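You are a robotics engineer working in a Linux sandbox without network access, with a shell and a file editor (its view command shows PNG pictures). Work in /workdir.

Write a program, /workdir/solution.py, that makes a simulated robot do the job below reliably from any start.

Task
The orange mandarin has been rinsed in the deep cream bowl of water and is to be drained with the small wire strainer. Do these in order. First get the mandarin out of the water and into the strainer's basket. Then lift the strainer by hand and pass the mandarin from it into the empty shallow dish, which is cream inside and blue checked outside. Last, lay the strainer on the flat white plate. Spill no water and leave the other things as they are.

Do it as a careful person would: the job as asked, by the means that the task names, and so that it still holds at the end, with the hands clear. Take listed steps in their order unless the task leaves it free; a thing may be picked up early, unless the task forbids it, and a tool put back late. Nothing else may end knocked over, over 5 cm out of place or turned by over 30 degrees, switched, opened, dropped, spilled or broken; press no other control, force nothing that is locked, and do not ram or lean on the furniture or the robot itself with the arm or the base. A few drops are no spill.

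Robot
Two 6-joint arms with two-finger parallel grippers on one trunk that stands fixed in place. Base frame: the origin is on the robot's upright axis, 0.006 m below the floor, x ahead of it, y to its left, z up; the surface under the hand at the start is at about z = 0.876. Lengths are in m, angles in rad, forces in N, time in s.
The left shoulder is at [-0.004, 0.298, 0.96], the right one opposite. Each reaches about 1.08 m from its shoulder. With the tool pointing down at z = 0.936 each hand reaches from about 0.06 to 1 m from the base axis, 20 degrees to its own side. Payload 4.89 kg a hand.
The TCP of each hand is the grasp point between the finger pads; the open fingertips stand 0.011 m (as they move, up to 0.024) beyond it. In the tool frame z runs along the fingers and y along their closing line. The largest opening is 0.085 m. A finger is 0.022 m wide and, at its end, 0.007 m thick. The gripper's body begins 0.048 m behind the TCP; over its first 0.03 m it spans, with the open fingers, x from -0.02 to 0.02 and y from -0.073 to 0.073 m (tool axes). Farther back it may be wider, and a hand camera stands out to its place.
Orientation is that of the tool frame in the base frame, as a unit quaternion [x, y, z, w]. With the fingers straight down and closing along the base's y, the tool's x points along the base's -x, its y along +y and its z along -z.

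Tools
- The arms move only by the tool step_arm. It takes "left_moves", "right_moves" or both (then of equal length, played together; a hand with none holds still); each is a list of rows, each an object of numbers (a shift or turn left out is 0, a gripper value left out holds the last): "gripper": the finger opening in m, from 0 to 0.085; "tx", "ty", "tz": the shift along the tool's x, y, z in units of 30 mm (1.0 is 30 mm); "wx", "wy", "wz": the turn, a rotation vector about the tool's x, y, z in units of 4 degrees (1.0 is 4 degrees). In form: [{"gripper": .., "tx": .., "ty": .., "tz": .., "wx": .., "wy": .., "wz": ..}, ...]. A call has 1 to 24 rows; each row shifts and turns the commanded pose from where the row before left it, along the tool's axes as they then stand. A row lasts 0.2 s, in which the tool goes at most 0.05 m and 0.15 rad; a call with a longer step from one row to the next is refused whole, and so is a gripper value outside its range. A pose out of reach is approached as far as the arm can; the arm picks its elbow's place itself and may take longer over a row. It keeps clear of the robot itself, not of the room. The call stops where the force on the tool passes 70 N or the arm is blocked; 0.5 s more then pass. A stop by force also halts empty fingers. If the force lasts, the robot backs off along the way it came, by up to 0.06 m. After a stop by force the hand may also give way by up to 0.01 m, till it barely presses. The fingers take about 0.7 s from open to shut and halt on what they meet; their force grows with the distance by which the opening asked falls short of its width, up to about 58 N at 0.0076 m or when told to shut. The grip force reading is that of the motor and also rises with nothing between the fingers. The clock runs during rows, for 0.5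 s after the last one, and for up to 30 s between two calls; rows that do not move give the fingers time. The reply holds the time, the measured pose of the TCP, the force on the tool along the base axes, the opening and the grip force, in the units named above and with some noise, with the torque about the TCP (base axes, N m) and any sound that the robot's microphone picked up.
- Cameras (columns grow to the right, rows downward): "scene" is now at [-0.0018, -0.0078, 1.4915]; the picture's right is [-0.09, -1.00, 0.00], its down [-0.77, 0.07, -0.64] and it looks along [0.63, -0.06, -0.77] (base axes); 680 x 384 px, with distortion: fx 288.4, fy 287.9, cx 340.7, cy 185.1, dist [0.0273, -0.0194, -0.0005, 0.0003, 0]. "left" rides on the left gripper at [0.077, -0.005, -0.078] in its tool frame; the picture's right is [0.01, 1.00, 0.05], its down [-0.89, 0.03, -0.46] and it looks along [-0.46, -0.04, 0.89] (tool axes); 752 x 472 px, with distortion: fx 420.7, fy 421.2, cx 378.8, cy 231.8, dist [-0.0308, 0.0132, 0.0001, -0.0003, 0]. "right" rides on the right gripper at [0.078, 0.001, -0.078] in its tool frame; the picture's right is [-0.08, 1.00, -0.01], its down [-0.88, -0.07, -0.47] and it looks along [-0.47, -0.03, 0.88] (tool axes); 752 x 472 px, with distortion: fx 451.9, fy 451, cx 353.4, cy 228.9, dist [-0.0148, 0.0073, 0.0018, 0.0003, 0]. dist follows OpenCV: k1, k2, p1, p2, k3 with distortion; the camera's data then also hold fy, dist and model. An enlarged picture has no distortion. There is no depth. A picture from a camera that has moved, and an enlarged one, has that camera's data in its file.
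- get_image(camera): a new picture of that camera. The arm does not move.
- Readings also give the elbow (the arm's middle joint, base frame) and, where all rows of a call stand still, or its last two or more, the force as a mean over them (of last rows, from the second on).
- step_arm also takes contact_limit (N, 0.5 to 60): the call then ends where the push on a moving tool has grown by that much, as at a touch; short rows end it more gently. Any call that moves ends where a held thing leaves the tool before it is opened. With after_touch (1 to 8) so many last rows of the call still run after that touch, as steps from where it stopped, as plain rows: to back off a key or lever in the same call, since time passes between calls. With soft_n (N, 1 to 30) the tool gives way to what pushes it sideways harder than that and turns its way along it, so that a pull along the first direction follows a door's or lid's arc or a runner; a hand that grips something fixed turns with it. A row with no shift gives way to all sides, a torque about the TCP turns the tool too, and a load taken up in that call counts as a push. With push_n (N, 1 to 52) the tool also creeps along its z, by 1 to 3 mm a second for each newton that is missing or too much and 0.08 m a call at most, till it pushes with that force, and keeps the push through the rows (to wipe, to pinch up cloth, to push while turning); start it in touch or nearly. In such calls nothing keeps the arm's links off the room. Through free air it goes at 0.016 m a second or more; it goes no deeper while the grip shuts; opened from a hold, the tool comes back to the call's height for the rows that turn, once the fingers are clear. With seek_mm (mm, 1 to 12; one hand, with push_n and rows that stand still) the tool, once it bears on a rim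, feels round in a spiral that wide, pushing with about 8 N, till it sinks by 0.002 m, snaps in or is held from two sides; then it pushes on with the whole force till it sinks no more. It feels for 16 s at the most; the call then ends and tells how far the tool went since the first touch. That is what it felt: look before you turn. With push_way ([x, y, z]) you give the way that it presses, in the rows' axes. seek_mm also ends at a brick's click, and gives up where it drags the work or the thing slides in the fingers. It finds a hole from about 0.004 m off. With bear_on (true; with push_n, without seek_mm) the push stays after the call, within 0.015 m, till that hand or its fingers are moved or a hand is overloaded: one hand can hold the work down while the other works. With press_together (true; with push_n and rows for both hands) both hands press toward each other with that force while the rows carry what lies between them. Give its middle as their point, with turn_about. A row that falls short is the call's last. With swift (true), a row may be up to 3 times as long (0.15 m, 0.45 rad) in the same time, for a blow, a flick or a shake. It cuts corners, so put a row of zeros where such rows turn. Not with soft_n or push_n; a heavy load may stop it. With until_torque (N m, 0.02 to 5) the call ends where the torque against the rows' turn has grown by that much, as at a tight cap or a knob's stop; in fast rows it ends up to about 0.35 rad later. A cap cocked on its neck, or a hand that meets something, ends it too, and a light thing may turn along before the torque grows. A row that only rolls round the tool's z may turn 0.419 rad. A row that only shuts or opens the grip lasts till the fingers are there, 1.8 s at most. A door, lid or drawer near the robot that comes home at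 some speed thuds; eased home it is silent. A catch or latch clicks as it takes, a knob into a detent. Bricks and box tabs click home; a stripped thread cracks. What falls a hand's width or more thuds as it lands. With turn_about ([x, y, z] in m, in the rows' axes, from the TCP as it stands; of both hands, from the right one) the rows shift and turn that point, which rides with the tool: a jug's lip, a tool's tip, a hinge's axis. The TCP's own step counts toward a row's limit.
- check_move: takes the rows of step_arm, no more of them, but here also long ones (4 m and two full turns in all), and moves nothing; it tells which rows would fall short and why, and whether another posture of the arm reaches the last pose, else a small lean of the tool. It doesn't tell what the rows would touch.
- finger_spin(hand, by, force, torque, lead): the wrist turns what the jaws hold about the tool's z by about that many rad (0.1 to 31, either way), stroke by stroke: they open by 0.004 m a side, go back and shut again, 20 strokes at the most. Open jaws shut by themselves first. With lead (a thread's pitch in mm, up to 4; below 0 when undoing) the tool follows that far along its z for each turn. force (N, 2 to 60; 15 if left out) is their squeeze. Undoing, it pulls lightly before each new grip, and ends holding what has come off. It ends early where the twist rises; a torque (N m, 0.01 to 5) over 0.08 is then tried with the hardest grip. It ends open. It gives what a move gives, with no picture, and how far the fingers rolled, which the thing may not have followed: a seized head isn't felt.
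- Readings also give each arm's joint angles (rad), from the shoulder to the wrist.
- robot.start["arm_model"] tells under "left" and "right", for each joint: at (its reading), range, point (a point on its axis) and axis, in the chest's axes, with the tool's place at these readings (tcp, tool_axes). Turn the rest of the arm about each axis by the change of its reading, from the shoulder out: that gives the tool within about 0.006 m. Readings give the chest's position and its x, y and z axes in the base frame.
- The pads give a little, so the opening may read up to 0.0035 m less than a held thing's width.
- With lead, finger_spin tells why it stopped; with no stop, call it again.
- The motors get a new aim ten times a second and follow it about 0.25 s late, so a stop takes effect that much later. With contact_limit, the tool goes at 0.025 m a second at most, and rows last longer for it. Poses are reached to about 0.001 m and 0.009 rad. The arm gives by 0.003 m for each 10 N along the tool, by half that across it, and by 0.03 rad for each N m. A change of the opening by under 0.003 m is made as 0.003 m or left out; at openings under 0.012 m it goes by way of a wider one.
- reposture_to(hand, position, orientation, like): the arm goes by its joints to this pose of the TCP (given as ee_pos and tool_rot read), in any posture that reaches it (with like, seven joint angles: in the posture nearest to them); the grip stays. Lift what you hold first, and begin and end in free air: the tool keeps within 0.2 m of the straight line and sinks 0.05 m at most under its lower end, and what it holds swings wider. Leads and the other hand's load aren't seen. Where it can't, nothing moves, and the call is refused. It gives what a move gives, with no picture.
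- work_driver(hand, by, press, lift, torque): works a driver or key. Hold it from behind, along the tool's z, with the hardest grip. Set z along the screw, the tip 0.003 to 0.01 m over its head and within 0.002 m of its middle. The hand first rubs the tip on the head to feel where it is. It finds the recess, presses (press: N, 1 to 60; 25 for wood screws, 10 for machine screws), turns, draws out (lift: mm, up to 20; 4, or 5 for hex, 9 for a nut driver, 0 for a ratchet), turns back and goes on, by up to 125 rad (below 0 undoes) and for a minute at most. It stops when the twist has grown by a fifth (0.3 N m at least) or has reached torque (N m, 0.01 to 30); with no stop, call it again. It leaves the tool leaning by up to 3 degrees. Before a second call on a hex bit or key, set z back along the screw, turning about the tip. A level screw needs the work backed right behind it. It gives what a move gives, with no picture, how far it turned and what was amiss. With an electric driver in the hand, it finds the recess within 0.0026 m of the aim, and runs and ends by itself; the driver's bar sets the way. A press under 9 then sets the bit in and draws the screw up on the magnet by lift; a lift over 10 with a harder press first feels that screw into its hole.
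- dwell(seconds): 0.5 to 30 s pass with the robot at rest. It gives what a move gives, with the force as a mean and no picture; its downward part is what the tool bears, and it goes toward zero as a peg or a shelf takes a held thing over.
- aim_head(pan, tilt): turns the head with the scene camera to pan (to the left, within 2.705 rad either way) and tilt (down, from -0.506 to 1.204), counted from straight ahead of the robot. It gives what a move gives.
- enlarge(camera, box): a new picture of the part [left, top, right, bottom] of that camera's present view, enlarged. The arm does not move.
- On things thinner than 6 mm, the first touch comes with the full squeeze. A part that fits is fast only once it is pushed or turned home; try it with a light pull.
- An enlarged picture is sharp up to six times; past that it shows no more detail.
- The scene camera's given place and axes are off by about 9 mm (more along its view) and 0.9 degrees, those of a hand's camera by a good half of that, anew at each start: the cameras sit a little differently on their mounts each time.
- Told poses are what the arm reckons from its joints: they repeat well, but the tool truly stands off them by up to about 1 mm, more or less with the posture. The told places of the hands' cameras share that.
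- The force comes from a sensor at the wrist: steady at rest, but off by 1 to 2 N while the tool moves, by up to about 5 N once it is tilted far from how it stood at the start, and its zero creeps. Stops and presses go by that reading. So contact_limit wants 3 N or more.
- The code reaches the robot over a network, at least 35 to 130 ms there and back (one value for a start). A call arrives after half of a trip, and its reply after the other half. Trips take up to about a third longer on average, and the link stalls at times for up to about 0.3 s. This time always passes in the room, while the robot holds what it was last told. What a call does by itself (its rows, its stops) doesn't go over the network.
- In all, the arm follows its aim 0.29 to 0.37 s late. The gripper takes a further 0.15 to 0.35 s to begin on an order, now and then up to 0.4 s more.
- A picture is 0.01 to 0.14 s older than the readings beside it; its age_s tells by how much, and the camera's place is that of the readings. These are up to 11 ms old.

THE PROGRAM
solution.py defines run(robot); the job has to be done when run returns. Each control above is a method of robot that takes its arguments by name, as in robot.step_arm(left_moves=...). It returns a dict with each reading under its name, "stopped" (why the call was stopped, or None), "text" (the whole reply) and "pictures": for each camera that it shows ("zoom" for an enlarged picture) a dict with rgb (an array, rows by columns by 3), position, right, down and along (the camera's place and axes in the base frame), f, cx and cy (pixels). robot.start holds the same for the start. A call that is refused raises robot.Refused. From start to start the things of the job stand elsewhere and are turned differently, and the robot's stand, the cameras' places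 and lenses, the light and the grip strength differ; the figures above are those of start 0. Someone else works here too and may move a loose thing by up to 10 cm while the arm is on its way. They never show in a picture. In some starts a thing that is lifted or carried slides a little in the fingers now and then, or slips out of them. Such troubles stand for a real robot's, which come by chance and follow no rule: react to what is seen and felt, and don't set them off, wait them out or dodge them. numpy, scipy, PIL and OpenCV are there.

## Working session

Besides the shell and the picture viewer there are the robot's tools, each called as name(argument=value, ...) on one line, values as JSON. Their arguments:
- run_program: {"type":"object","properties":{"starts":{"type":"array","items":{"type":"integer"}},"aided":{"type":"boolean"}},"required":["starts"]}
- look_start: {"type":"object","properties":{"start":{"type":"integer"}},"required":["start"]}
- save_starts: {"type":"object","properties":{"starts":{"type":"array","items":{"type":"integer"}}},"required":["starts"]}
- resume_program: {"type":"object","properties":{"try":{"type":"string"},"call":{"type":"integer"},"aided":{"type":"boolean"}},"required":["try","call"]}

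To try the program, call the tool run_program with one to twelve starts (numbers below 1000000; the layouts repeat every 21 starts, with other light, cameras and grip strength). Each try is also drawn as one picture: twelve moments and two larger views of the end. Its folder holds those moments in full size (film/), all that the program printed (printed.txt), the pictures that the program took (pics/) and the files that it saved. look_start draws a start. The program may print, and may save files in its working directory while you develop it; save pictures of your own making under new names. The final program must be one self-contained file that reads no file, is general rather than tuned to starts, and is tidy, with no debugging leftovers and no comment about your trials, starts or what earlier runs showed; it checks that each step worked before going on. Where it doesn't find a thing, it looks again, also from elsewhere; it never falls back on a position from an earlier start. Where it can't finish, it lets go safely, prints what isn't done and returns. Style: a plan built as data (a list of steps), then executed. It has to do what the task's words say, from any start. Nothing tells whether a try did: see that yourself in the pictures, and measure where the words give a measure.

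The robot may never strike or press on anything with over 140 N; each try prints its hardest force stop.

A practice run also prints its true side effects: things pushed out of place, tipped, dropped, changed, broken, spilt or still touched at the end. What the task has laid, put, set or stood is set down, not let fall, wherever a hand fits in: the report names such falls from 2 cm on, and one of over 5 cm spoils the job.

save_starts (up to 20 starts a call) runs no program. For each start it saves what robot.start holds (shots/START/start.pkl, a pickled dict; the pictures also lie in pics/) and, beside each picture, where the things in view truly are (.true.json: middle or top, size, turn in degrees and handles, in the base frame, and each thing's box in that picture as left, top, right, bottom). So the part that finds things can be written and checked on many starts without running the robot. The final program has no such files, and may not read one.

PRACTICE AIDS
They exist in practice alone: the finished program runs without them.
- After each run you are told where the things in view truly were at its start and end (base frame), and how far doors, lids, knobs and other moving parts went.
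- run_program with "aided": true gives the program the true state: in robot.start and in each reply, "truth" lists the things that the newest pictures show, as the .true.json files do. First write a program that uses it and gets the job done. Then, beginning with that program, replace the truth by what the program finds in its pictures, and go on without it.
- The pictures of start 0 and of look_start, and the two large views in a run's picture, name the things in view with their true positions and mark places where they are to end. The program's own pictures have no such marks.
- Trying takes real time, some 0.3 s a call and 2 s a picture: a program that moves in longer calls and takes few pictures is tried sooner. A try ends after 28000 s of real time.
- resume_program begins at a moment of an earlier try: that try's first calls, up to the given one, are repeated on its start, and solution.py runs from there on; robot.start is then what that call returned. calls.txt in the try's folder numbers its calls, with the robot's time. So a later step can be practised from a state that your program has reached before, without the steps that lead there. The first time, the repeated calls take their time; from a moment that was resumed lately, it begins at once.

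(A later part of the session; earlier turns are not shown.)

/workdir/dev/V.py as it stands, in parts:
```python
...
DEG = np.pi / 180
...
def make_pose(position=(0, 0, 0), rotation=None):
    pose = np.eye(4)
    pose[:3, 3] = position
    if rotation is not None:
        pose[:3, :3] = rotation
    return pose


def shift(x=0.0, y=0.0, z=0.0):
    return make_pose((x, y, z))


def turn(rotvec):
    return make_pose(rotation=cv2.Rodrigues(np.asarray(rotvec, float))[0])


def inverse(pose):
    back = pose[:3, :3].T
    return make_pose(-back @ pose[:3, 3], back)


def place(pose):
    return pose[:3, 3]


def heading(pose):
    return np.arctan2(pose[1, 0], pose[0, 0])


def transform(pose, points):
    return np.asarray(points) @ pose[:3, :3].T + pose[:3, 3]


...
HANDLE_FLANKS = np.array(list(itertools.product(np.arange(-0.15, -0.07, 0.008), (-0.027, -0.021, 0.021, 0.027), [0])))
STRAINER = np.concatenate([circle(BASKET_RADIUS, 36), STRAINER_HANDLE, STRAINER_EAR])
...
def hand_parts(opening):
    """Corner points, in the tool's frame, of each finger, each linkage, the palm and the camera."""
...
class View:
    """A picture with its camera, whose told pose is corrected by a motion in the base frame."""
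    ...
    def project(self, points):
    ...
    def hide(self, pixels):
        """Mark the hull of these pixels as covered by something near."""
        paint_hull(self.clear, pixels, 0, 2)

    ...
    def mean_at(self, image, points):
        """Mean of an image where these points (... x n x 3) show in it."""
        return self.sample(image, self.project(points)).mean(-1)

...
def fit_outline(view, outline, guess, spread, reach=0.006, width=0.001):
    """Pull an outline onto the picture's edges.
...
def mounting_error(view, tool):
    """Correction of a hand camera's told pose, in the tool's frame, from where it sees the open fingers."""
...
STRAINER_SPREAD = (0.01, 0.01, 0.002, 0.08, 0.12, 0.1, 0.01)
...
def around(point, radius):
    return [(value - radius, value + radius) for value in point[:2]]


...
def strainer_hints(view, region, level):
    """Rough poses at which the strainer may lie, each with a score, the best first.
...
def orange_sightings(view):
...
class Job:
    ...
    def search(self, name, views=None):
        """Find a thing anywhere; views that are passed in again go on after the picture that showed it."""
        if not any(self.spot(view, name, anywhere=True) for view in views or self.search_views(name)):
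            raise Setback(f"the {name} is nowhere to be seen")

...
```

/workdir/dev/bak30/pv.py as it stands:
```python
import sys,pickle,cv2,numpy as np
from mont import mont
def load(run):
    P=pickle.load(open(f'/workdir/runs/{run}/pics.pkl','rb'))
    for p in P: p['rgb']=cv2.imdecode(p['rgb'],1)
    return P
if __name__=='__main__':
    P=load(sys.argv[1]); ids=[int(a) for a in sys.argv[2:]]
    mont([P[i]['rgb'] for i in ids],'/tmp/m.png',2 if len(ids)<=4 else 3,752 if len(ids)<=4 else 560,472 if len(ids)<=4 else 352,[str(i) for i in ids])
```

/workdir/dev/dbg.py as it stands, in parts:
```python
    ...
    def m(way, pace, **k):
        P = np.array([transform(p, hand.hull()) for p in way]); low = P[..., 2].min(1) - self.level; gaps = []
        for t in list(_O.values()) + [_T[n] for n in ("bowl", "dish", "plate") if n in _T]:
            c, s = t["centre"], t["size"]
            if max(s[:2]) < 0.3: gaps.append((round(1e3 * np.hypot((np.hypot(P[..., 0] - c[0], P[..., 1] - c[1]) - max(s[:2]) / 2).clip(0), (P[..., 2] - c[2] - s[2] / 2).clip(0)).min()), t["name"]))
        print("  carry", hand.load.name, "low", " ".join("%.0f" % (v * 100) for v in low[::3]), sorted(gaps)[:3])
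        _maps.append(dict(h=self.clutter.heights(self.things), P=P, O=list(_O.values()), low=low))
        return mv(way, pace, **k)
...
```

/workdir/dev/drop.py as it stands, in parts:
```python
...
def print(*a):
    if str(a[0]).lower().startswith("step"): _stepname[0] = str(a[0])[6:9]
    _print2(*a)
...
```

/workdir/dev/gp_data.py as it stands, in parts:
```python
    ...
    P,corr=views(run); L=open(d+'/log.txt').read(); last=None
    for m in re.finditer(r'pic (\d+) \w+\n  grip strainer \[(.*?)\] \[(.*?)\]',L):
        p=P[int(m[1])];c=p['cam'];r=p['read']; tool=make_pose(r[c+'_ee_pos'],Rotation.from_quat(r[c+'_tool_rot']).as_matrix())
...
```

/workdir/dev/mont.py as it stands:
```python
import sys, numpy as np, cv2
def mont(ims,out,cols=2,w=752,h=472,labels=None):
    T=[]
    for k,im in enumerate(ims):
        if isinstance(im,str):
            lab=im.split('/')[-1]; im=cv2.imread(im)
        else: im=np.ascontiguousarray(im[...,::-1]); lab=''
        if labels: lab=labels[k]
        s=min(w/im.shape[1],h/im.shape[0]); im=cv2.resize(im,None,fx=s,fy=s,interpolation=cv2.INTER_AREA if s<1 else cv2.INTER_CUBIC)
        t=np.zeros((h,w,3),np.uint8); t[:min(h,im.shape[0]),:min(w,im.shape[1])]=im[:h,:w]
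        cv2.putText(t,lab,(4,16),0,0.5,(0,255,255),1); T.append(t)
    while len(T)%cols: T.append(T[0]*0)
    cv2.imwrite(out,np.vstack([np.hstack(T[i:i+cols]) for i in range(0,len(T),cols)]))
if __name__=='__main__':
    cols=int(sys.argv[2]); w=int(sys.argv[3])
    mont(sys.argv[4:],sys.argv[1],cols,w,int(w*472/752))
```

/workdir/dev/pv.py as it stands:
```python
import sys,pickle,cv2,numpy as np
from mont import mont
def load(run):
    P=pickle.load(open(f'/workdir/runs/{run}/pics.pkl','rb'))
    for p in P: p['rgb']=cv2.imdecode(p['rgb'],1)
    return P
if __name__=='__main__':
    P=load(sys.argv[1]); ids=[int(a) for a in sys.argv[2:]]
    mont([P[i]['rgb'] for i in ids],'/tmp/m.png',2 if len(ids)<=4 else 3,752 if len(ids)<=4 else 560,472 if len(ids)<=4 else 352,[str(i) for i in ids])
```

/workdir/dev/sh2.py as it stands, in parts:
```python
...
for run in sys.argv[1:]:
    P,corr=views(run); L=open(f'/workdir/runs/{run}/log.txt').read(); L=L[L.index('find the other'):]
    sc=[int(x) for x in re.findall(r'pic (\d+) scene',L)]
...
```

run_program(starts=[8,9,10,11,12,13,14,15], aided=true)

```text
start 8: the program ran to its end; ended at 262 s after 140 calls; force stops 0; side effects: strainer was dropped, not set down; picture: runs/037_start8/film.png
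truly, at the start (base frame, m): mandarin middle [0.472, 0.24, 0.904], turned -95.0 degrees; tea strainer middle [0.546, -0.201, 0.897], turned 76.0 degrees; checked dish middle [0.462, 0.035, 0.888], turned 101.0 degrees; side plate middle [0.762, 0.51, 0.883], turned 62.0 degrees; tea bag middle [0.627, 0.299, 0.876]; cereal bowl middle [0.472, 0.24, 0.907], turned -95.0 degrees; tea bag middle [0.629, 0.234, 0.876]; enamel mug middle [0.681, -0.038, 0.913], turned -145.0 degrees; sugar bowl lid middle [0.806, 0.145, 0.944], turned -98.0 degrees; enamel mug middle [0.667, 0.073, 0.913], turned -145.0 degrees; kettle lid middle [0.864, -0.092, 0.986], turned 143.0 degrees; sugar bowl middle [0.806, 0.145, 0.903], turned -98.0 degrees; lid middle [0.971, 0.327, 1.083], turned -127.0 degrees; milk pan middle [0.769, -0.294, 0.921], turned 104.0 degrees; salt shaker middle [0.726, 0.651, 0.92], turned -81.0 degrees; stove kettle middle [0.875, -0.1, 0.965], turned 143.0 degrees
truly, at the end (base frame, m): mandarin middle [0.455, 0.022, 0.9], turned -178.0 degrees; tea strainer middle [0.725, 0.396, 0.897], turned -53.0 degrees; checked dish middle [0.463, 0.036, 0.888], turned 101.0 degrees; side plate middle [0.763, 0.509, 0.883], turned 63.0 degrees; cereal bowl middle [0.472, 0.24, 0.907], turned -95.0 degrees; draining board middle [0.637, -0.642, 0.878], turned -85.0 degrees; dial middle [0.63, 0.699, 0.921], turned to 0.0 degrees (shut 0.0, open 355.0); tea bag middle [0.627, 0.299, 0.876]
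truly, parts that move: linen drawer slides from 0 (shut) to 360 (open) mm: 0 at the start, 0 to 0 on the way, 0 at the end; dial turns from 0 (shut) to 355 (open) degrees: 0 at the start, 0 to 0 on the way, 0 at the end; utensil drawer slides from 0 (shut) to 360 (open) mm: 0 at the start, 0 to 0 on the way, 0 at the end; washing-up liquid pump slides from 0 (shut) to 13 (open) mm: -0 at the start, -0 to -0 on the way, -0 at the end; spray bottle trigger turns from 0 (shut) to 20 (open) degrees: -0 at the start, -0 to -0 on the way, -0 at the end
DROP at 0.87 | the held thing left the tool | the strainer is no longer in the hand | stopped in row 13 (left hand): the force on the tool changed b | stopped in row 13 (left hand): the force on the tool changed b | stopped in row 14 (left hand): the force on the tool changed b | Not done: take the strainer in a hand that reaches the plate;  | cpu 16 pics 58

start 9: the program ran to its end; ended at 251 s after 134 calls; force stops 0; side effects: none; picture: runs/037_start9/film.png
truly, at the start (base frame, m): mandarin middle [0.503, 0.207, 0.895], turned -90.0 degrees; tea strainer middle [0.52, -0.113, 0.887], turned 138.0 degrees; checked dish middle [0.428, 0.059, 0.879], turned -82.0 degrees; side plate middle [0.81, 0.47, 0.873], turned 75.0 degrees; cereal bowl middle [0.503, 0.207, 0.897], turned -90.0 degrees; tea bag middle [0.66, 0.283, 0.867]; tea bag middle [0.662, 0.218, 0.867]; enamel mug middle [0.703, 0.138, 0.903], turned -174.0 degrees; enamel mug middle [0.686, -0.038, 0.903], turned -110.0 degrees; sugar bowl lid middle [0.85, 0.082, 0.94], turned -77.0 degrees; sugar bowl middle [0.85, 0.082, 0.896], turned -77.0 degrees; lid middle [0.968, 0.18, 0.972], turned -89.0 degrees; lid middle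 [1.01, 0.33, 1.073], turned -86.0 degrees; kettle lid middle [0.913, -0.128, 0.976], turned 75.0 degrees; linen drawer middle [0.559, -0.228, 0.734], slid to 0.0 (shut 0.0, open 0.36); stove kettle middle [0.909, -0.141, 0.955], turned 75.0 degrees
truly, at the end (base frame, m): mandarin middle [0.405, 0.05, 0.891], turned -20.0 degrees; tea strainer middle [0.81, 0.476, 0.897], turned -74.0 degrees; checked dish middle [0.426, 0.057, 0.879], turned -82.0 degrees; side plate middle [0.81, 0.47, 0.873], turned 75.0 degrees; cereal bowl middle [0.503, 0.207, 0.897], turned -90.0 degrees
truly, parts that move: linen drawer slides from 0 (shut) to 360 (open) mm: 0 at the start, 0 to 0 on the way, 0 at the end; utensil drawer slides from 0 (shut) to 360 (open) mm: 0 at the start, 0 to 0 on the way, 0 at the end; dial turns from 0 (shut) to 355 (open) degrees: 0 at the start, 0 to 0 on the way, 0 at the end; washing-up liquid pump slides from 0 (shut) to 13 (open) mm: -0 at the start, -0 to -0 on the way, -0 at the end; spray bottle trigger turns from 0 (shut) to 20 (open) degrees: -0 at the start, -0 to -0 on the way, -0 at the end
DROP at 0.29 | the held thing left the tool | the strainer is no longer in the hand | Done. | cpu 15 pics 50

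start 10: the program ran to its end; ended at 492 s after 319 calls; force stops 0; side effects: strainer was dropped, not set down; picture: runs/037_start10/film.png
truly, at the start (base frame, m): mandarin middle [0.508, 0.229, 0.91], turned -98.0 degrees; tea strainer middle [0.579, -0.146, 0.902], turned 75.0 degrees; checked dish middle [0.439, 0.044, 0.894], turned 40.0 degrees; side plate middle [0.845, 0.327, 0.888], turned 79.0 degrees; cereal bowl middle [0.508, 0.229, 0.912], turned -98.0 degrees; tea bag middle [0.683, 0.238, 0.882]; tea bag middle [0.684, 0.303, 0.882]; enamel mug middle [0.764, 0.156, 0.918], turned -158.0 degrees; milk pan middle [0.806, -0.284, 0.925], turned 68.0 degrees; sponge middle [0.72, -0.425, 0.896]
truly, at the end (base frame, m): mandarin middle [0.424, 0.039, 0.906], turned 39.0 degrees; tea strainer middle [0.749, 0.204, 0.96], turned -51.0 degrees; checked dish middle [0.439, 0.043, 0.894], turned 40.0 degrees; side plate middle [0.845, 0.327, 0.888], turned 79.0 degrees; cereal bowl middle [0.508, 0.229, 0.912], turned -98.0 degrees; draining board middle [0.66, -0.638, 0.884], turned -87.0 degrees
truly, parts that move: utensil drawer slides from 0 (shut) to 360 (open) mm: 0 at the start, 0 to 0 on the way, 0 at the end; dial turns from 0 (shut) to 355 (open) degrees: 0 at the start, 0 to 0 on the way, 0 at the end; linen drawer slides from 0 (shut) to 360 (open) mm: 0 at the start, 0 to 0 on the way, 0 at the end; main switch turns from 0 (shut) to 48 (open) degrees: 48 at the start, 48 to 48 on the way, 48 at the end; washing-up liquid pump slides from 0 (shut) to 13 (open) mm: -0 at the start, -0 to -0 on the way, -0 at the end; spray bottle trigger turns from 0 (shut) to 20 (open) degrees: -0 at the start, -0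 to -0 on the way, -0 at the end; water pump switch turns from 0 (shut) to 48 (open) degrees: 48 at the start, 48 to 48 on the way, 48 at the end; fridge switch turns from 0 (shut) to 48 (open) degrees: 48 at the start, 48 to 48 on the way, 48 at the end
DROP at 0.85 | the held thing left the tool | the strainer is no longer in the hand | the strainer is nowhere to be seen | the strainer is nowhere to be seen | the strainer is nowhere to be seen | Not done: take the strainer in a hand that reaches the plate;  | cpu 98 pics 184

start 11: the program ran to its end; ended at 213 s after 124 calls; force stops 0; side effects: strainer was dropped, not set down; picture: runs/037_start11/film.png
truly, at the start (base frame, m): mandarin middle [0.583, 0.182, 0.894], turned -77.0 degrees; tea strainer middle [0.512, -0.178, 0.887], turned -77.0 degrees; checked dish middle [0.506, 0.024, 0.878], turned 87.0 degrees; side plate middle [0.892, 0.24, 0.873], turned -37.0 degrees; cereal bowl middle [0.583, 0.182, 0.897], turned -77.0 degrees; enamel mug middle [0.708, 0.047, 0.903], turned 141.0 degrees; tea bag middle [0.728, 0.157, 0.866]; enamel mug middle [0.723, -0.128, 0.903], turned -140.0 degrees; tea bag middle [0.735, 0.221, 0.866]; linen drawer middle [0.559, -0.27, 0.734], slid to 0.0 (shut 0.0, open 0.36); kettle lid middle [0.923, -0.22, 0.976], turned 153.0 degrees; sugar bowl lid middle [0.886, 0.016, 0.937], turned -108.0 degrees
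truly, at the end (base frame, m): mandarin middle [0.497, 0.006, 0.89], turned 162.0 degrees; tea strainer middle [0.612, 0.028, 0.866], turned -118.0 degrees; checked dish middle [0.505, 0.022, 0.878], turned 88.0 degrees; side plate middle [0.892, 0.24, 0.873], turned -37.0 degrees; draining board middle [0.605, -0.711, 0.868], turned -94.0 degrees
truly, parts that move: linen drawer slides from 0 (shut) to 360 (open) mm: 0 at the start, 0 to 0 on the way, 0 at the end; utensil drawer slides from 0 (shut) to 360 (open) mm: 0 at the start, 0 to 0 on the way, 0 at the end; dial turns from 0 (shut) to 355 (open) degrees: 0 at the start, 0 to 0 on the way, 0 at the end
DROP at 0.33 | the held thing left the tool | the strainer is no longer in the hand | MOVED enamel mug [5.0 -2.0 0.0] | the fingers missed the handle | MOVED enamel mug [6.0 -4.0 0.0] | the fingers missed the handle | stopped in row 13 (left hand): the force on the tool changed b | Not done: take the strainer in a hand that reaches the plate;  | cpu 18 pics 50

start 12: the program ran to its end; ended at 234 s after 131 calls; force stops 0; side effects: none; picture: runs/037_start12/film.png
truly, at the start (base frame, m): mandarin middle [0.509, 0.208, 0.901], turned -71.0 degrees; tea strainer middle [0.511, -0.236, 0.894], turned 136.0 degrees; checked dish middle [0.549, -0.004, 0.885], turned 22.0 degrees; side plate middle [0.732, 0.47, 0.88], turned 75.0 degrees; cereal bowl middle [0.509, 0.208, 0.904], turned -71.0 degrees; tea bag middle [0.668, 0.277, 0.873]; tea bag middle [0.669, 0.212, 0.873]; enamel mug middle [0.668, 0.099, 0.91], turned -149.0 degrees; enamel mug middle [0.728, -0.075, 0.91], turned -153.0 degrees; sponge middle [0.73, -0.451, 0.886]; milk pan middle [0.795, -0.301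, 0.919], turned 119.0 degrees; linen drawer middle [0.565, -0.234, 0.741], slid to 0.0 (shut 0.0, open 0.36); utensil drawer middle [0.516, 0.439, 0.741], slid to 0.0 (shut 0.0, open 0.36)
truly, at the end (base frame, m): mandarin middle [0.537, -0.01, 0.897], turned -62.0 degrees; tea strainer middle [0.732, 0.475, 0.904], turned -75.0 degrees; checked dish middle [0.549, -0.002, 0.885], turned 21.0 degrees; side plate middle [0.732, 0.47, 0.88], turned 75.0 degrees; cereal bowl middle [0.509, 0.208, 0.904], turned -71.0 degrees; dial middle [0.67, 0.64, 0.918], turned to 0.0 degrees (shut 0.0, open 355.0)
truly, parts that move: linen drawer slides from 0 (shut) to 360 (open) mm: 0 at the start, 0 to 0 on the way, 0 at the end; utensil drawer slides from 0 (shut) to 360 (open) mm: 0 at the start, 0 to 0 on the way, 0 at the end; dial turns from 0 (shut) to 355 (open) degrees: 0 at the start, 0 to 0 on the way, 0 at the end; washing-up liquid pump slides from 0 (shut) to 13 (open) mm: -0 at the start, -0 to -0 on the way, -0 at the end; spray bottle trigger turns from 0 (shut) to 20 (open) degrees: -0 at the start, -0 to -0 on the way, -0 at the end
DROP at 0.27 | the held thing left the tool | the strainer is no longer in the hand | Done. | cpu 16 pics 50

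start 13: the program ran to its end; ended at 216 s after 140 calls; force stops 0; side effects: none; picture: runs/037_start13/film.png
truly, at the start (base frame, m): mandarin middle [0.469, 0.233, 0.898], turned -95.0 degrees; tea strainer middle [0.511, -0.107, 0.89], turned 35.0 degrees; checked dish middle [0.406, 0.056, 0.882], turned -28.0 degrees; side plate middle [0.725, 0.412, 0.876], turned -74.0 degrees; tea bag middle [0.656, 0.281, 0.87]; cereal bowl middle [0.469, 0.233, 0.9], turned -95.0 degrees; tea bag middle [0.652, 0.216, 0.87]; enamel mug middle [0.684, 0.128, 0.906], turned 109.0 degrees; dial middle [0.709, 0.659, 0.914], turned to 0.0 degrees (shut 0.0, open 355.0); salt shaker middle [0.807, 0.596, 0.912], turned -80.0 degrees; kitchen timer middle [0.709, 0.659, 0.884], turned -117.0 degrees; milk pan middle [0.745, -0.374, 0.915], turned 65.0 degrees; enamel mug middle [0.763, -0.006, 0.906], turned 171.0 degrees; sugar bowl lid middle [0.855, 0.119, 0.943], turned -120.0 degrees; sponge middle [0.658, -0.449, 0.883]; utensil drawer middle [0.518, 0.455, 0.737], slid to 0.0 (shut 0.0, open 0.36)
truly, at the end (base frame, m): mandarin middle [0.386, 0.065, 0.894], turned 106.0 degrees; tea strainer middle [0.727, 0.409, 0.9], turned 151.0 degrees; checked dish middle [0.405, 0.056, 0.882], turned -28.0 degrees; side plate middle [0.725, 0.412, 0.876], turned -74.0 degrees; cereal bowl middle [0.469, 0.233, 0.9], turned -95.0 degrees; draining board middle [0.585, -0.658, 0.872], turned -90.0 degrees
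truly, parts that move: dial turns from 0 (shut) to 355 (open) degrees: 0 at the start, 0 to 0 on the way, 0 at the end; utensil drawer slides from 0 (shut) to 360 (open) mm: 0 at the start, 0 to 0 on the way, 0 at the end; linen drawer slides from 0 (shut) to 360 (open) mm: 0 at the start, 0 to 0 on the way, 0 at the end; washing-up liquid pump slides from 0 (shut) to 13 (open) mm: -0 at the start, -0 to -0 on the way, -0 at the end; spray bottle trigger turns from 0 (shut) to 20 (open) degrees: -0 at the start, -0 to -0 on the way, -0 at the end
DROP at 0.55 | the held thing left the tool | the strainer is no longer in the hand | MOVED enamel mug [18.0 -27.0 0.0] | Done. | cpu 26 pics 69

start 14: the program ran to its end; ended at 235 s after 131 calls; force stops 0; side effects: none; picture: runs/037_start14/film.png
truly, at the start (base frame, m): mandarin middle [0.517, 0.094, 0.894], turned -85.0 degrees; tea strainer middle [0.448, -0.359, 0.887], turned 36.0 degrees; checked dish middle [0.484, -0.102, 0.878], turned -58.0 degrees; side plate middle [0.858, 0.235, 0.873], turned 83.0 degrees; enamel mug middle [0.682, -0.217, 0.903], turned 173.0 degrees; cereal bowl middle [0.517, 0.094, 0.897], turned -85.0 degrees; milk pan middle [0.73, -0.453, 0.909], turned 98.0 degrees; sponge middle [0.628, -0.592, 0.879]; kettle lid middle [0.882, -0.288, 0.976], turned 149.0 degrees; stove kettle middle [0.893, -0.296, 0.955], turned 149.0 degrees; main switch middle [0.899, -0.46, 0.932], turned to 48.0 degrees (shut 0.0, open 48.0); water pump switch middle [0.895, -0.506, 0.932], turned to 48.0 degrees (shut 0.0, open 48.0); linen drawer middle [0.499, -0.353, 0.734], slid to 0.0 (shut 0.0, open 0.36); tea bag middle [0.671, 0.071, 0.866]; fridge switch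 middle [0.891, -0.551, 0.932], turned to 48.0 degrees (shut 0.0, open 48.0)
truly, at the end (base frame, m): mandarin middle [0.456, -0.103, 0.89], turned 145.0 degrees; tea strainer middle [0.855, 0.239, 0.897], turned -60.0 degrees; checked dish middle [0.477, -0.098, 0.878], turned -57.0 degrees; side plate middle [0.858, 0.235, 0.873], turned 83.0 degrees; draining board middle [0.54, -0.795, 0.868], turned -94.0 degrees; sponge middle [0.628, -0.592, 0.879]
truly, parts that move: main switch turns from 0 (shut) to 48 (open) degrees: 48 at the start, 48 to 48 on the way, 48 at the end; water pump switch turns from 0 (shut) to 48 (open) degrees: 48 at the start, 48 to 48 on the way, 48 at the end; linen drawer slides from 0 (shut) to 360 (open) mm: 0 at the start, 0 to 0 on the way, 0 at the end; fridge switch turns from 0 (shut) to 48 (open) degrees: 48 at the start, 48 to 48 on the way, 48 at the end; utensil drawer slides from 0 (shut) to 360 (open) mm: 0 at the start, 0 to 0 on the way, 0 at the end; dial turns from 0 (shut) to 355 (open) degrees: 0 at the start, 0 to 0 on the way, 0 at the end; washing-up liquid pump slides from 0 (shut) to 13 (open) mm: -0 at the start, -0 to -0 on the way, -0 at the end; spray bottle trigger turns from 0 (shut) to 20 (open) degrees: -0 at the start, -0 to -0 on the way, -0 at the end
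DROP at 0.48 | the held thing left the tool | the strainer is no longer in the hand | Done. | cpu 15 pics 49

start 15: the program ran to its end; ended at 195 s after 114 calls; force stops 0; side effects: none; picture: runs/037_start15/film.png
truly, at the start (base frame, m): mandarin middle [0.423, 0.235, 0.906], turned -96.0 degrees; tea strainer middle [0.448, -0.123, 0.899], turned -93.0 degrees; checked dish middle [0.406, 0.08, 0.89], turned 94.0 degrees; side plate middle [0.669, 0.467, 0.885], turned 7.0 degrees; tea bag middle [0.601, 0.311, 0.878]; tea bag middle [0.604, 0.246, 0.878]; cereal bowl middle [0.423, 0.235, 0.909], turned -96.0 degrees; enamel mug middle [0.669, 0.166, 0.915], turned 113.0 degrees; sponge middle [0.677, -0.415, 0.891]; lid middle [0.937, 0.364, 1.085], turned -54.0 degrees; enamel mug middle [0.612, -0.023, 0.915], turned -112.0 degrees; sugar bowl lid middle [0.807, 0.122, 0.957], turned -56.0 degrees; milk pan middle [0.824, -0.3, 0.924], turned 105.0 degrees; sugar bowl middle [0.807, 0.122, 0.91], turned -56.0 degrees; still water bottle middle [0.937, 0.364, 0.981], turned -54.0 degrees
truly, at the end (base frame, m): mandarin middle [0.401, 0.099, 0.902], turned 96.0 degrees; tea strainer middle [0.677, 0.463, 0.909], turned 150.0 degrees; checked dish middle [0.406, 0.08, 0.89], turned 94.0 degrees; side plate middle [0.669, 0.467, 0.885], turned 7.0 degrees; cereal bowl middle [0.423, 0.235, 0.909], turned -96.0 degrees; draining board middle [0.626, -0.63, 0.88], turned -84.0 degrees; dial middle [0.583, 0.718, 0.923], turned to 0.0 degrees (shut 0.0, open 355.0); tea bag middle [0.603, 0.309, 0.878]; kitchen timer middle [0.583, 0.718, 0.892], turned -47.0 degrees
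truly, parts that move: dial turns from 0 (shut) to 355 (open) degrees: 0 at the start, 0 to 0 on the way, 0 at the end; utensil drawer slides from 0 (shut) to 360 (open) mm: 0 at the start, 0 to 0 on the way, 0 at the end; linen drawer slides from 0 (shut) to 360 (open) mm: 0 at the start, 0 to 0 on the way, 0 at the end; washing-up liquid pump slides from 0 (shut) to 13 (open) mm: -0 at the start, -0 to -0 on the way, -0 at the end; spray bottle trigger turns from 0 (shut) to 20 (open) degrees: -0 at the start, -0 to -0 on the way, -0 at the end
DROP at 0.65 | the held thing left the tool | the strainer is no longer in the hand | Done. | cpu 14 pics 47
```

```bash
cd /workdir/runs; for s in 8 10 11 13; do echo "== $s"; grep -A40 "^DROP" 037_start$s/log.txt | grep -v "choose the viewp\|Setback: the [hs]" | sed -E 's/ w [0-9. ]+F.*//; s/\[\(.*//' | cut -c1-130 | grep -v "rows [12] " | sed -n 4,17p; done; cd ../dev; cat > dv.py <<'E'
import sys,re,glob
from pv import *
ims=[];lab=[]
for run in sys.argv[1:]:
    run,*o=run.split(':'); L=open(f'/workdir/runs/{run}/log.txt').read(); i=int(re.search(r' pic (\d+)',L[L.index('DROP'):]).group(1)); P=load(run)
    for k in map(int,(o or ['0,1,2'])[0].split(',')): ims.append(P[i+k]['rgb']); lab.append(f'{run} {i+k}')
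mont(ims,'/tmp/m.png',3,560,352,lab)
E
python3 dv.py 037_start8 037_start10:0,1 037_start11:1,2 037_start13:0,1
```

```text
== 8
      truth strainer [0.73, 0.434, 1.037] yaw -40.0 tilt 3
    #101 t203 left rows 11 [0.7087, 0.452, 1.0457]
      truth strainer [0.725, 0.396, 0.897] yaw -54.0 tilt 2
    #105 pic 39 left
    #106 pic 40 left
  spot mandarin False  None
    #107 pic 41 scene
    #108 pic 42 scene
  spot dish True [462.5 31.5 903.6] err [-0.5 -4.5 15.6] 
  spot mandarin True [458.1 17.0 900.6] err [3.1 -5.0 0.6] in dish 
step: take the strainer in a hand that reaches the plate
    #109 t211 left rows 8 [0.6704, 0.4059, 1.2593]
    #110 pic 43 left
  spot strainer True [727.0 396.3 898.1] err [1.0 -0.7 1.1] ypr [-52.3 -13.2 -0.8] 
== 10
      truth strainer [0.771, 0.211, 1.075] yaw -61.0 tilt 11
    #103 t194 left rows 23 [0.7557, 0.2369, 1.0874]
      truth strainer [0.75, 0.206, 0.96] yaw -56.0 tilt 14
    #107 pic 40 left
    #108 pic 41 left
  spot mandarin False  None
    #109 pic 42 scene
    #110 pic 43 scene
  spot dish True [435.0 41.3 908.6] err [-4.0 -1.7 14.6] 
  spot mandarin True [422.0 37.7 905.6] err [-2.0 -1.3 -0.4] in dish 
step: take the strainer in a hand that reaches the plate
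    #111 t202 left rows 13 [0.6998, 0.2173, 1.3028]
    #112 pic 44 left
  spot strainer False  
== 11
      truth strainer [0.61, 0.03, 0.866] yaw -112.0 tilt 166
    #88 pic 36 left
    #89 pic 37 left
  spot strainer False  
  spot dish True [505.3 22.4 893.1] err [0.3 0.4 15.1] 
  spot mandarin True [495.8 5.8 890.1] err [-1.2 -0.2 0.1] in dish 
step: take the strainer in a hand that reaches the plate
    #90 t156 left rows 8 [0.6315, 0.0576, 1.2946]
    #91 pic 38 left
  spot strainer True [611.8 30.6 885.5] err [1.8 0.6 19.5] ypr [-112.8 -13.6 0.5] 
    #92 t159 left rows 7 [0.6218, 0.0255, 1.1138]
    #93 pic 39 left
  spot strainer True [611.5 27.0 888.1] err [1.5 -3.0 22.1] ypr [-111.7 -6.2 1.8] 
  choose the strainer left 1.15 of 25
== 13
      truth strainer [0.672, 0.217, 0.89] yaw 134.0 tilt 4
    #86 pic 35 left
    #87 pic 36 left
  spot mandarin False  None
    #88 pic 37 scene
    #89 pic 38 scene
  spot dish True [401.1 57.3 896.3] err [-3.9 1.3 14.3] 
  spot mandarin True [385.4 67.2 893.3] err [-0.6 2.2 -0.7] in dish 
step: take the strainer in a hand that reaches the plate
    #90 t151 left rows 8 [0.5793, 0.2617, 1.2969]
    #91 pic 39 left
  spot strainer False  
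    #92 pic 40 scene
    #93 pic 41 scene
```

View /tmp/m.png

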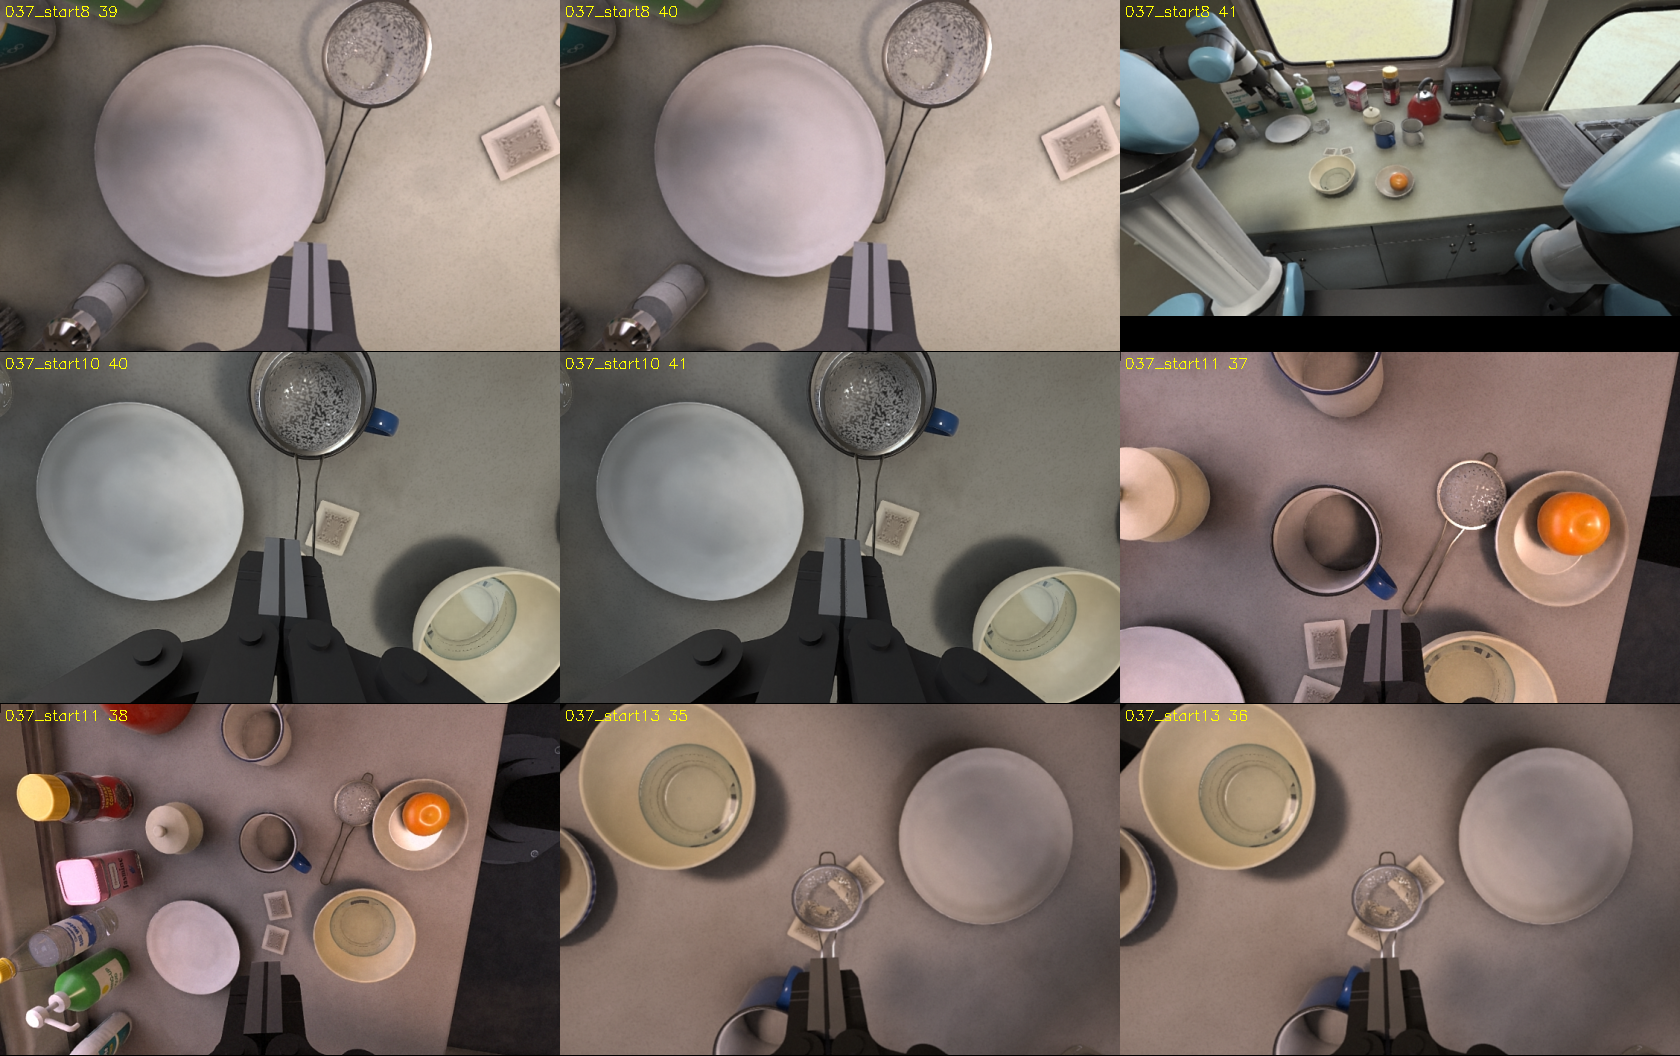

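```bash
cd /workdir/dev; cat > fp.py <<'E'
import sys,re,glob,pickle
from pv import *
import V; from V import *
def views(run):
    P=load(run); err={}
    def tool(p):
        r=p['read']; return make_pose(r[p['cam']+'_ee_pos'],Rotation.from_quat(r[p['cam']+'_tool_rot']).as_matrix())
    first=next(i for i,p in enumerate(P) if p['cam']=='scene')
    for p in P[2:first]:
        if p['cam']: err[p['cam']]=mounting_error(View(p),tool(p))[0]
    def get(i):
        p=P[i]
        if p['cam']=='scene': return View(p),p
        t=tool(p); v=View(p,t@err[p['cam']]@inverse(t))
        for part in hand_parts(p['read'][p['cam']+'_grip_width'])[:4]: v.hide(v.project(transform(t,part)))
        for s in orange_sightings(v): v.hide(s.hull)
        return v,p
    return get
if __name__=='__main__':
  for a in sys.argv[1:]:
    run,ids=a.split(':'); get=views(run)
    for i in map(int,ids.split(',')):
        v,p=get(i); T=p['T']; level=T['plate']['centre'][2]-0.0105; c=np.array(T['strainer']['centre'])
        print(run,i,p['cam'],'true h %.0f'%((c[2]-level)*1e3),'dist %.2f'%np.linalg.norm(c-place(v.camera)))
        for sc,pose in strainer_hints(v,around(c,0.14),level)[:3]:
            out=[]
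            for h,pitch in ((.038,-14),(.038,0),(.003,0),(.065,0),(.088,0),(.045,20)):
                ray=place(pose)-place(v.camera); q=place(pose)+ray*(level+h-pose[2,3])/ray[2]
                f=fit_outline(v,STRAINER,shift(*q)@turn(heading(pose)*Z)@turn(pitch*DEG*Y),STRAINER_SPREAD)
                cr=v.mean_at(v.edginess*v.clear,transform(f.pose,HANDLE_FLANKS))
                out.append('%.2f-%.2f/%3.0f'%(f.support,max(0,cr-.25),1e3*np.linalg.norm(transform(f.pose,[-0.0475,0,-0.0035])-c)))
            print('   %.2f'%sc,' '.join(out))
E
python3 fp.py 037_start10:44 037_start11:38,39,40 037_start13:39 037_start8:43 036_start6:30 034_start1037:24,25; grep -A40 "^DROP" ../runs/036_start6/log.txt | grep " pic " | head -3
```

```text
037_start10 44 left true h 82 dist 0.41
   2.75 0.31-0.00/107 0.30-0.00/ 95 0.34-0.00/130 0.40-0.00/ 78 0.41-0.00/ 65 0.33-0.00/ 89
   2.60 0.36-0.00/143 0.37-0.00/142 0.34-0.00/158 0.30-0.00/131 0.27-0.00/124 0.35-0.00/131
   2.58 0.61-0.05/ 61 0.46-0.26/ 47 0.49-0.22/ 88 0.42-0.10/ 13 0.45-0.18/  5 0.48-0.08/ 25
037_start11 38 left true h 3 dist 0.52
   3.29 0.70-0.00/ 18 0.67-0.00/ 26 0.73-0.00/  7 0.64-0.00/ 74 0.51-0.00/ 80 0.68-0.00/ 54
   3.09 0.07-0.00/133 0.13-0.00/133 0.05-0.00/146 0.09-0.00/150 0.09-0.00/156 0.11-0.00/147
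   2.85 0.10-0.00/127 0.10-0.00/128 0.12-0.00/133 0.16-0.00/135 0.15-0.00/140 0.13-0.00/133
037_start11 39 left true h 3 dist 0.34
   3.21 0.85-0.00/ 17 0.84-0.00/ 20 0.82-0.00/  4 0.58-0.00/ 53 0.59-0.00/ 70 0.72-0.00/ 46
   2.86 0.12-0.00/113 0.15-0.00/115 0.20-0.00/116 0.15-0.00/118 0.16-0.00/125 0.15-0.00/120
   2.81 0.16-0.00/147 0.16-0.00/144 0.17-0.00/157 0.15-0.00/141 0.12-0.00/144 0.13-0.00/146
037_start11 40 left true h 3 dist 0.19
   2.72 0.54-0.00/ 18 0.54-0.00/ 18 0.69-0.00/  5 0.47-0.00/ 36 0.13-0.00/ 73 0.22-0.00/ 51
   2.69 0.31-0.00/ 42 0.29-0.00/ 44 0.38-0.00/ 42 0.16-0.00/ 66 0.16-0.00/ 89 0.22-0.00/ 72
   2.52 0.04-0.00/117 0.02-0.00/119 0.02-0.00/136 0.08-0.00/109 0.05-0.00/114 0.05-0.00/125
037_start13 39 left true h 24 dist 0.50
   3.34 0.90-0.07/  2 0.77-0.12/  6 0.87-0.12/ 26 0.79-0.12/ 27 0.92-0.15/ 47 0.65-0.08/ 21
   2.55 0.22-0.00/ 62 0.23-0.00/ 61 0.27-0.00/ 87 0.24-0.00/ 58 0.18-0.00/ 79 0.22-0.00/ 71
   2.53 0.17-0.00/141 0.20-0.00/141 0.19-0.00/155 0.18-0.00/134 0.19-0.00/133 0.24-0.00/140
037_start8 43 left true h 24 dist 0.45
   3.61 0.93-0.00/  1 0.85-0.00/  4 0.90-0.00/ 30 0.84-0.00/ 24 0.80-0.00/ 40 0.64-0.00/ 25
   2.50 0.29-0.00/ 45 0.28-0.00/ 46 0.31-0.00/ 56 0.28-0.00/ 52 0.25-0.00/ 76 0.26-0.00/ 54
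   2.43 0.29-0.00/ 55 0.31-0.00/ 56 0.32-0.00/ 61 0.28-0.00/ 67 0.21-0.00/ 83 0.28-0.00/ 63
036_start6 30 right true h 32 dist 0.30
   3.41 0.86-0.00/  6 0.86-0.00/  2 0.90-0.00/ 26 0.92-0.00/ 19 0.72-0.00/ 37 0.87-0.00/  4
   2.70 0.02-0.00/170 0.02-0.00/168 0.03-0.00/183 0.00-0.00/157 0.02-0.00/163 0.02-0.00/171
   2.59 0.00-0.00/169 0.00-0.00/170 0.00-0.00/188 0.00-0.00/161 0.01-0.00/156 0.00-0.00/168
034_start1037 24 right true h 24 dist 0.32
   3.60 0.74-0.00/  2 0.80-0.00/ 15 0.73-0.00/ 10 0.59-0.00/ 34 0.40-0.00/ 61 0.33-0.00/ 37
   2.49 0.09-0.00/156 0.29-0.00/172 0.22-0.00/194 0.14-0.00/140 0.13-0.00/137 0.28-0.00/166
   2.25 0.25-0.00/205 0.15-0.00/210 0.17-0.00/231 0.16-0.00/193 0.16-0.00/185 0.14-0.00/203
034_start1037 25 left true h 24 dist 0.33
   3.49 0.78-0.00/  1 0.33-0.00/  3 0.23-0.00/ 33 0.32-0.00/ 39 0.12-0.00/ 77 0.20-0.00/ 31
   2.18 0.02-0.00/149 0.01-0.00/142 0.04-0.00/169 0.01-0.00/129 0.01-0.00/132 0.12-0.00/158
   2.17 0.05-0.00/111 0.04-0.00/109 0.07-0.00/124 0.02-0.00/106 0.00-0.00/118 0.04-0.00/107
    #69 pic 28 right
    #71 pic 29 right
    #73 pic 30 right
```

```bash
cd /workdir/dev; sed -i 's/turn(pitch\*DEG\*Y),STRAINER_SPREAD)/turn(pitch*DEG*Y),(0.02,0.02,0.02,0.15,0.2,0.1,0))/' fp.py; sed -i 's/level)\[:3\]:/level)[:3 if "10" in run[:12] and "start10" == run[4:] else 1]:/' fp.py; python3 fp.py 037_start10:40,44 037_start11:37,38,39,40 037_start13:35,39 037_start8:43 036_start6:30 034_start1037:24,25 035_start1048:30,31; python3 pv.py 037_start10 44 40; cp /tmp/m.png /tmp/a.png;  python3 pv.py 037_start11 39 40; python3 -c "
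import cv2,numpy as np
cv2.imwrite('/tmp/m.png',np.vstack([cv2.imread('/tmp/a.png'),cv2.imread('/tmp/m.png')]))"
```

```text
037_start10 40 left true h 82 dist 0.22
   2.63 0.26-0.00/ 71 0.32-0.00/ 66 0.25-0.00/110 0.36-0.00/ 65 0.34-0.00/ 63 0.24-0.00/ 63
   2.61 0.32-0.00/ 83 0.24-0.00/ 80 0.26-0.00/122 0.28-0.00/ 69 0.27-0.00/ 66 0.28-0.00/ 67
   2.39 0.19-0.00/ 55 0.17-0.00/ 75 0.13-0.00/ 96 0.23-0.00/ 44 0.20-0.00/ 38 0.18-0.00/ 49
037_start10 44 left true h 82 dist 0.41
   2.75 0.29-0.00/110 0.40-0.00/ 83 0.28-0.00/130 0.37-0.00/ 79 0.32-0.00/ 63 0.32-0.00/ 86
   2.60 0.34-0.00/133 0.34-0.00/141 0.34-0.00/155 0.34-0.00/137 0.26-0.00/127 0.34-0.00/130
   2.58 0.80-0.12/  8 0.49-0.24/ 43 0.56-0.17/ 94 0.47-0.14/ 16 0.43-0.13/ 19 0.40-0.03/ 31
037_start11 37 left true h 3 dist 0.33
   3.07 0.56-0.00/ 35 0.46-0.00/ 42 0.40-0.00/ 42 0.34-0.00/ 50 0.34-0.00/ 47 0.48-0.00/ 46
037_start11 38 left true h 3 dist 0.52
   3.29 0.70-0.00/ 22 0.66-0.00/ 28 0.75-0.00/  3 0.64-0.00/ 68 0.63-0.00/ 66 0.60-0.00/ 38
037_start11 39 left true h 3 dist 0.34
   3.21 0.87-0.00/  7 0.87-0.00/  7 0.80-0.00/  2 0.88-0.00/  7 0.64-0.00/ 53 0.88-0.00/  7
037_start11 40 left true h 3 dist 0.19
   2.72 0.88-0.00/  1 0.87-0.00/  1 0.84-0.00/  4 0.92-0.00/  1 0.43-0.00/ 36 0.52-0.00/  6
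037_start13 35 left true h 24 dist 0.30
   3.21 0.45-0.00/ 87 0.40-0.00/ 98 0.35-0.00/ 89 0.38-0.00/ 99 0.15-0.00/124 0.40-0.00/101
037_start13 39 left true h 24 dist 0.50
   3.34 0.90-0.07/ 14 0.78-0.12/  5 0.85-0.10/ 15 0.80-0.11/ 27 0.72-0.11/ 29 0.74-0.06/ 39
037_start8 43 left true h 24 dist 0.45
   3.61 0.93-0.00/  2 0.91-0.00/ 10 0.90-0.00/ 14 0.84-0.00/ 17 0.88-0.00/ 14 0.80-0.00/  2
036_start6 30 right true h 32 dist 0.30
   3.41 0.87-0.00/  6 0.86-0.00/  5 0.89-0.00/ 10 0.93-0.00/ 12 0.90-0.00/ 11 0.86-0.00/  5
034_start1037 24 right true h 24 dist 0.32
   3.60 0.74-0.00/  3 0.84-0.00/ 12 0.87-0.00/  5 0.69-0.00/ 24 0.77-0.00/ 23 0.39-0.00/ 30
034_start1037 25 left true h 24 dist 0.33
   3.49 0.81-0.00/ 10 0.35-0.00/  5 0.29-0.00/ 14 0.36-0.00/  5 0.31-0.00/ 73 0.24-0.00/ 28
035_start1048 30 right true h 34 dist 0.42
   3.43 0.89-0.00/ 10 0.88-0.00/ 10 0.91-0.00/ 12 0.86-0.00/ 11 0.88-0.00/ 11 0.76-0.00/ 14
035_start1048 31 right true h 34 dist 0.15
   2.93 0.94-0.00/  3 0.93-0.00/  3 0.95-0.00/  3 0.95-0.00/  4 0.68-0.00/ 31 0.92-0.00/  6
```

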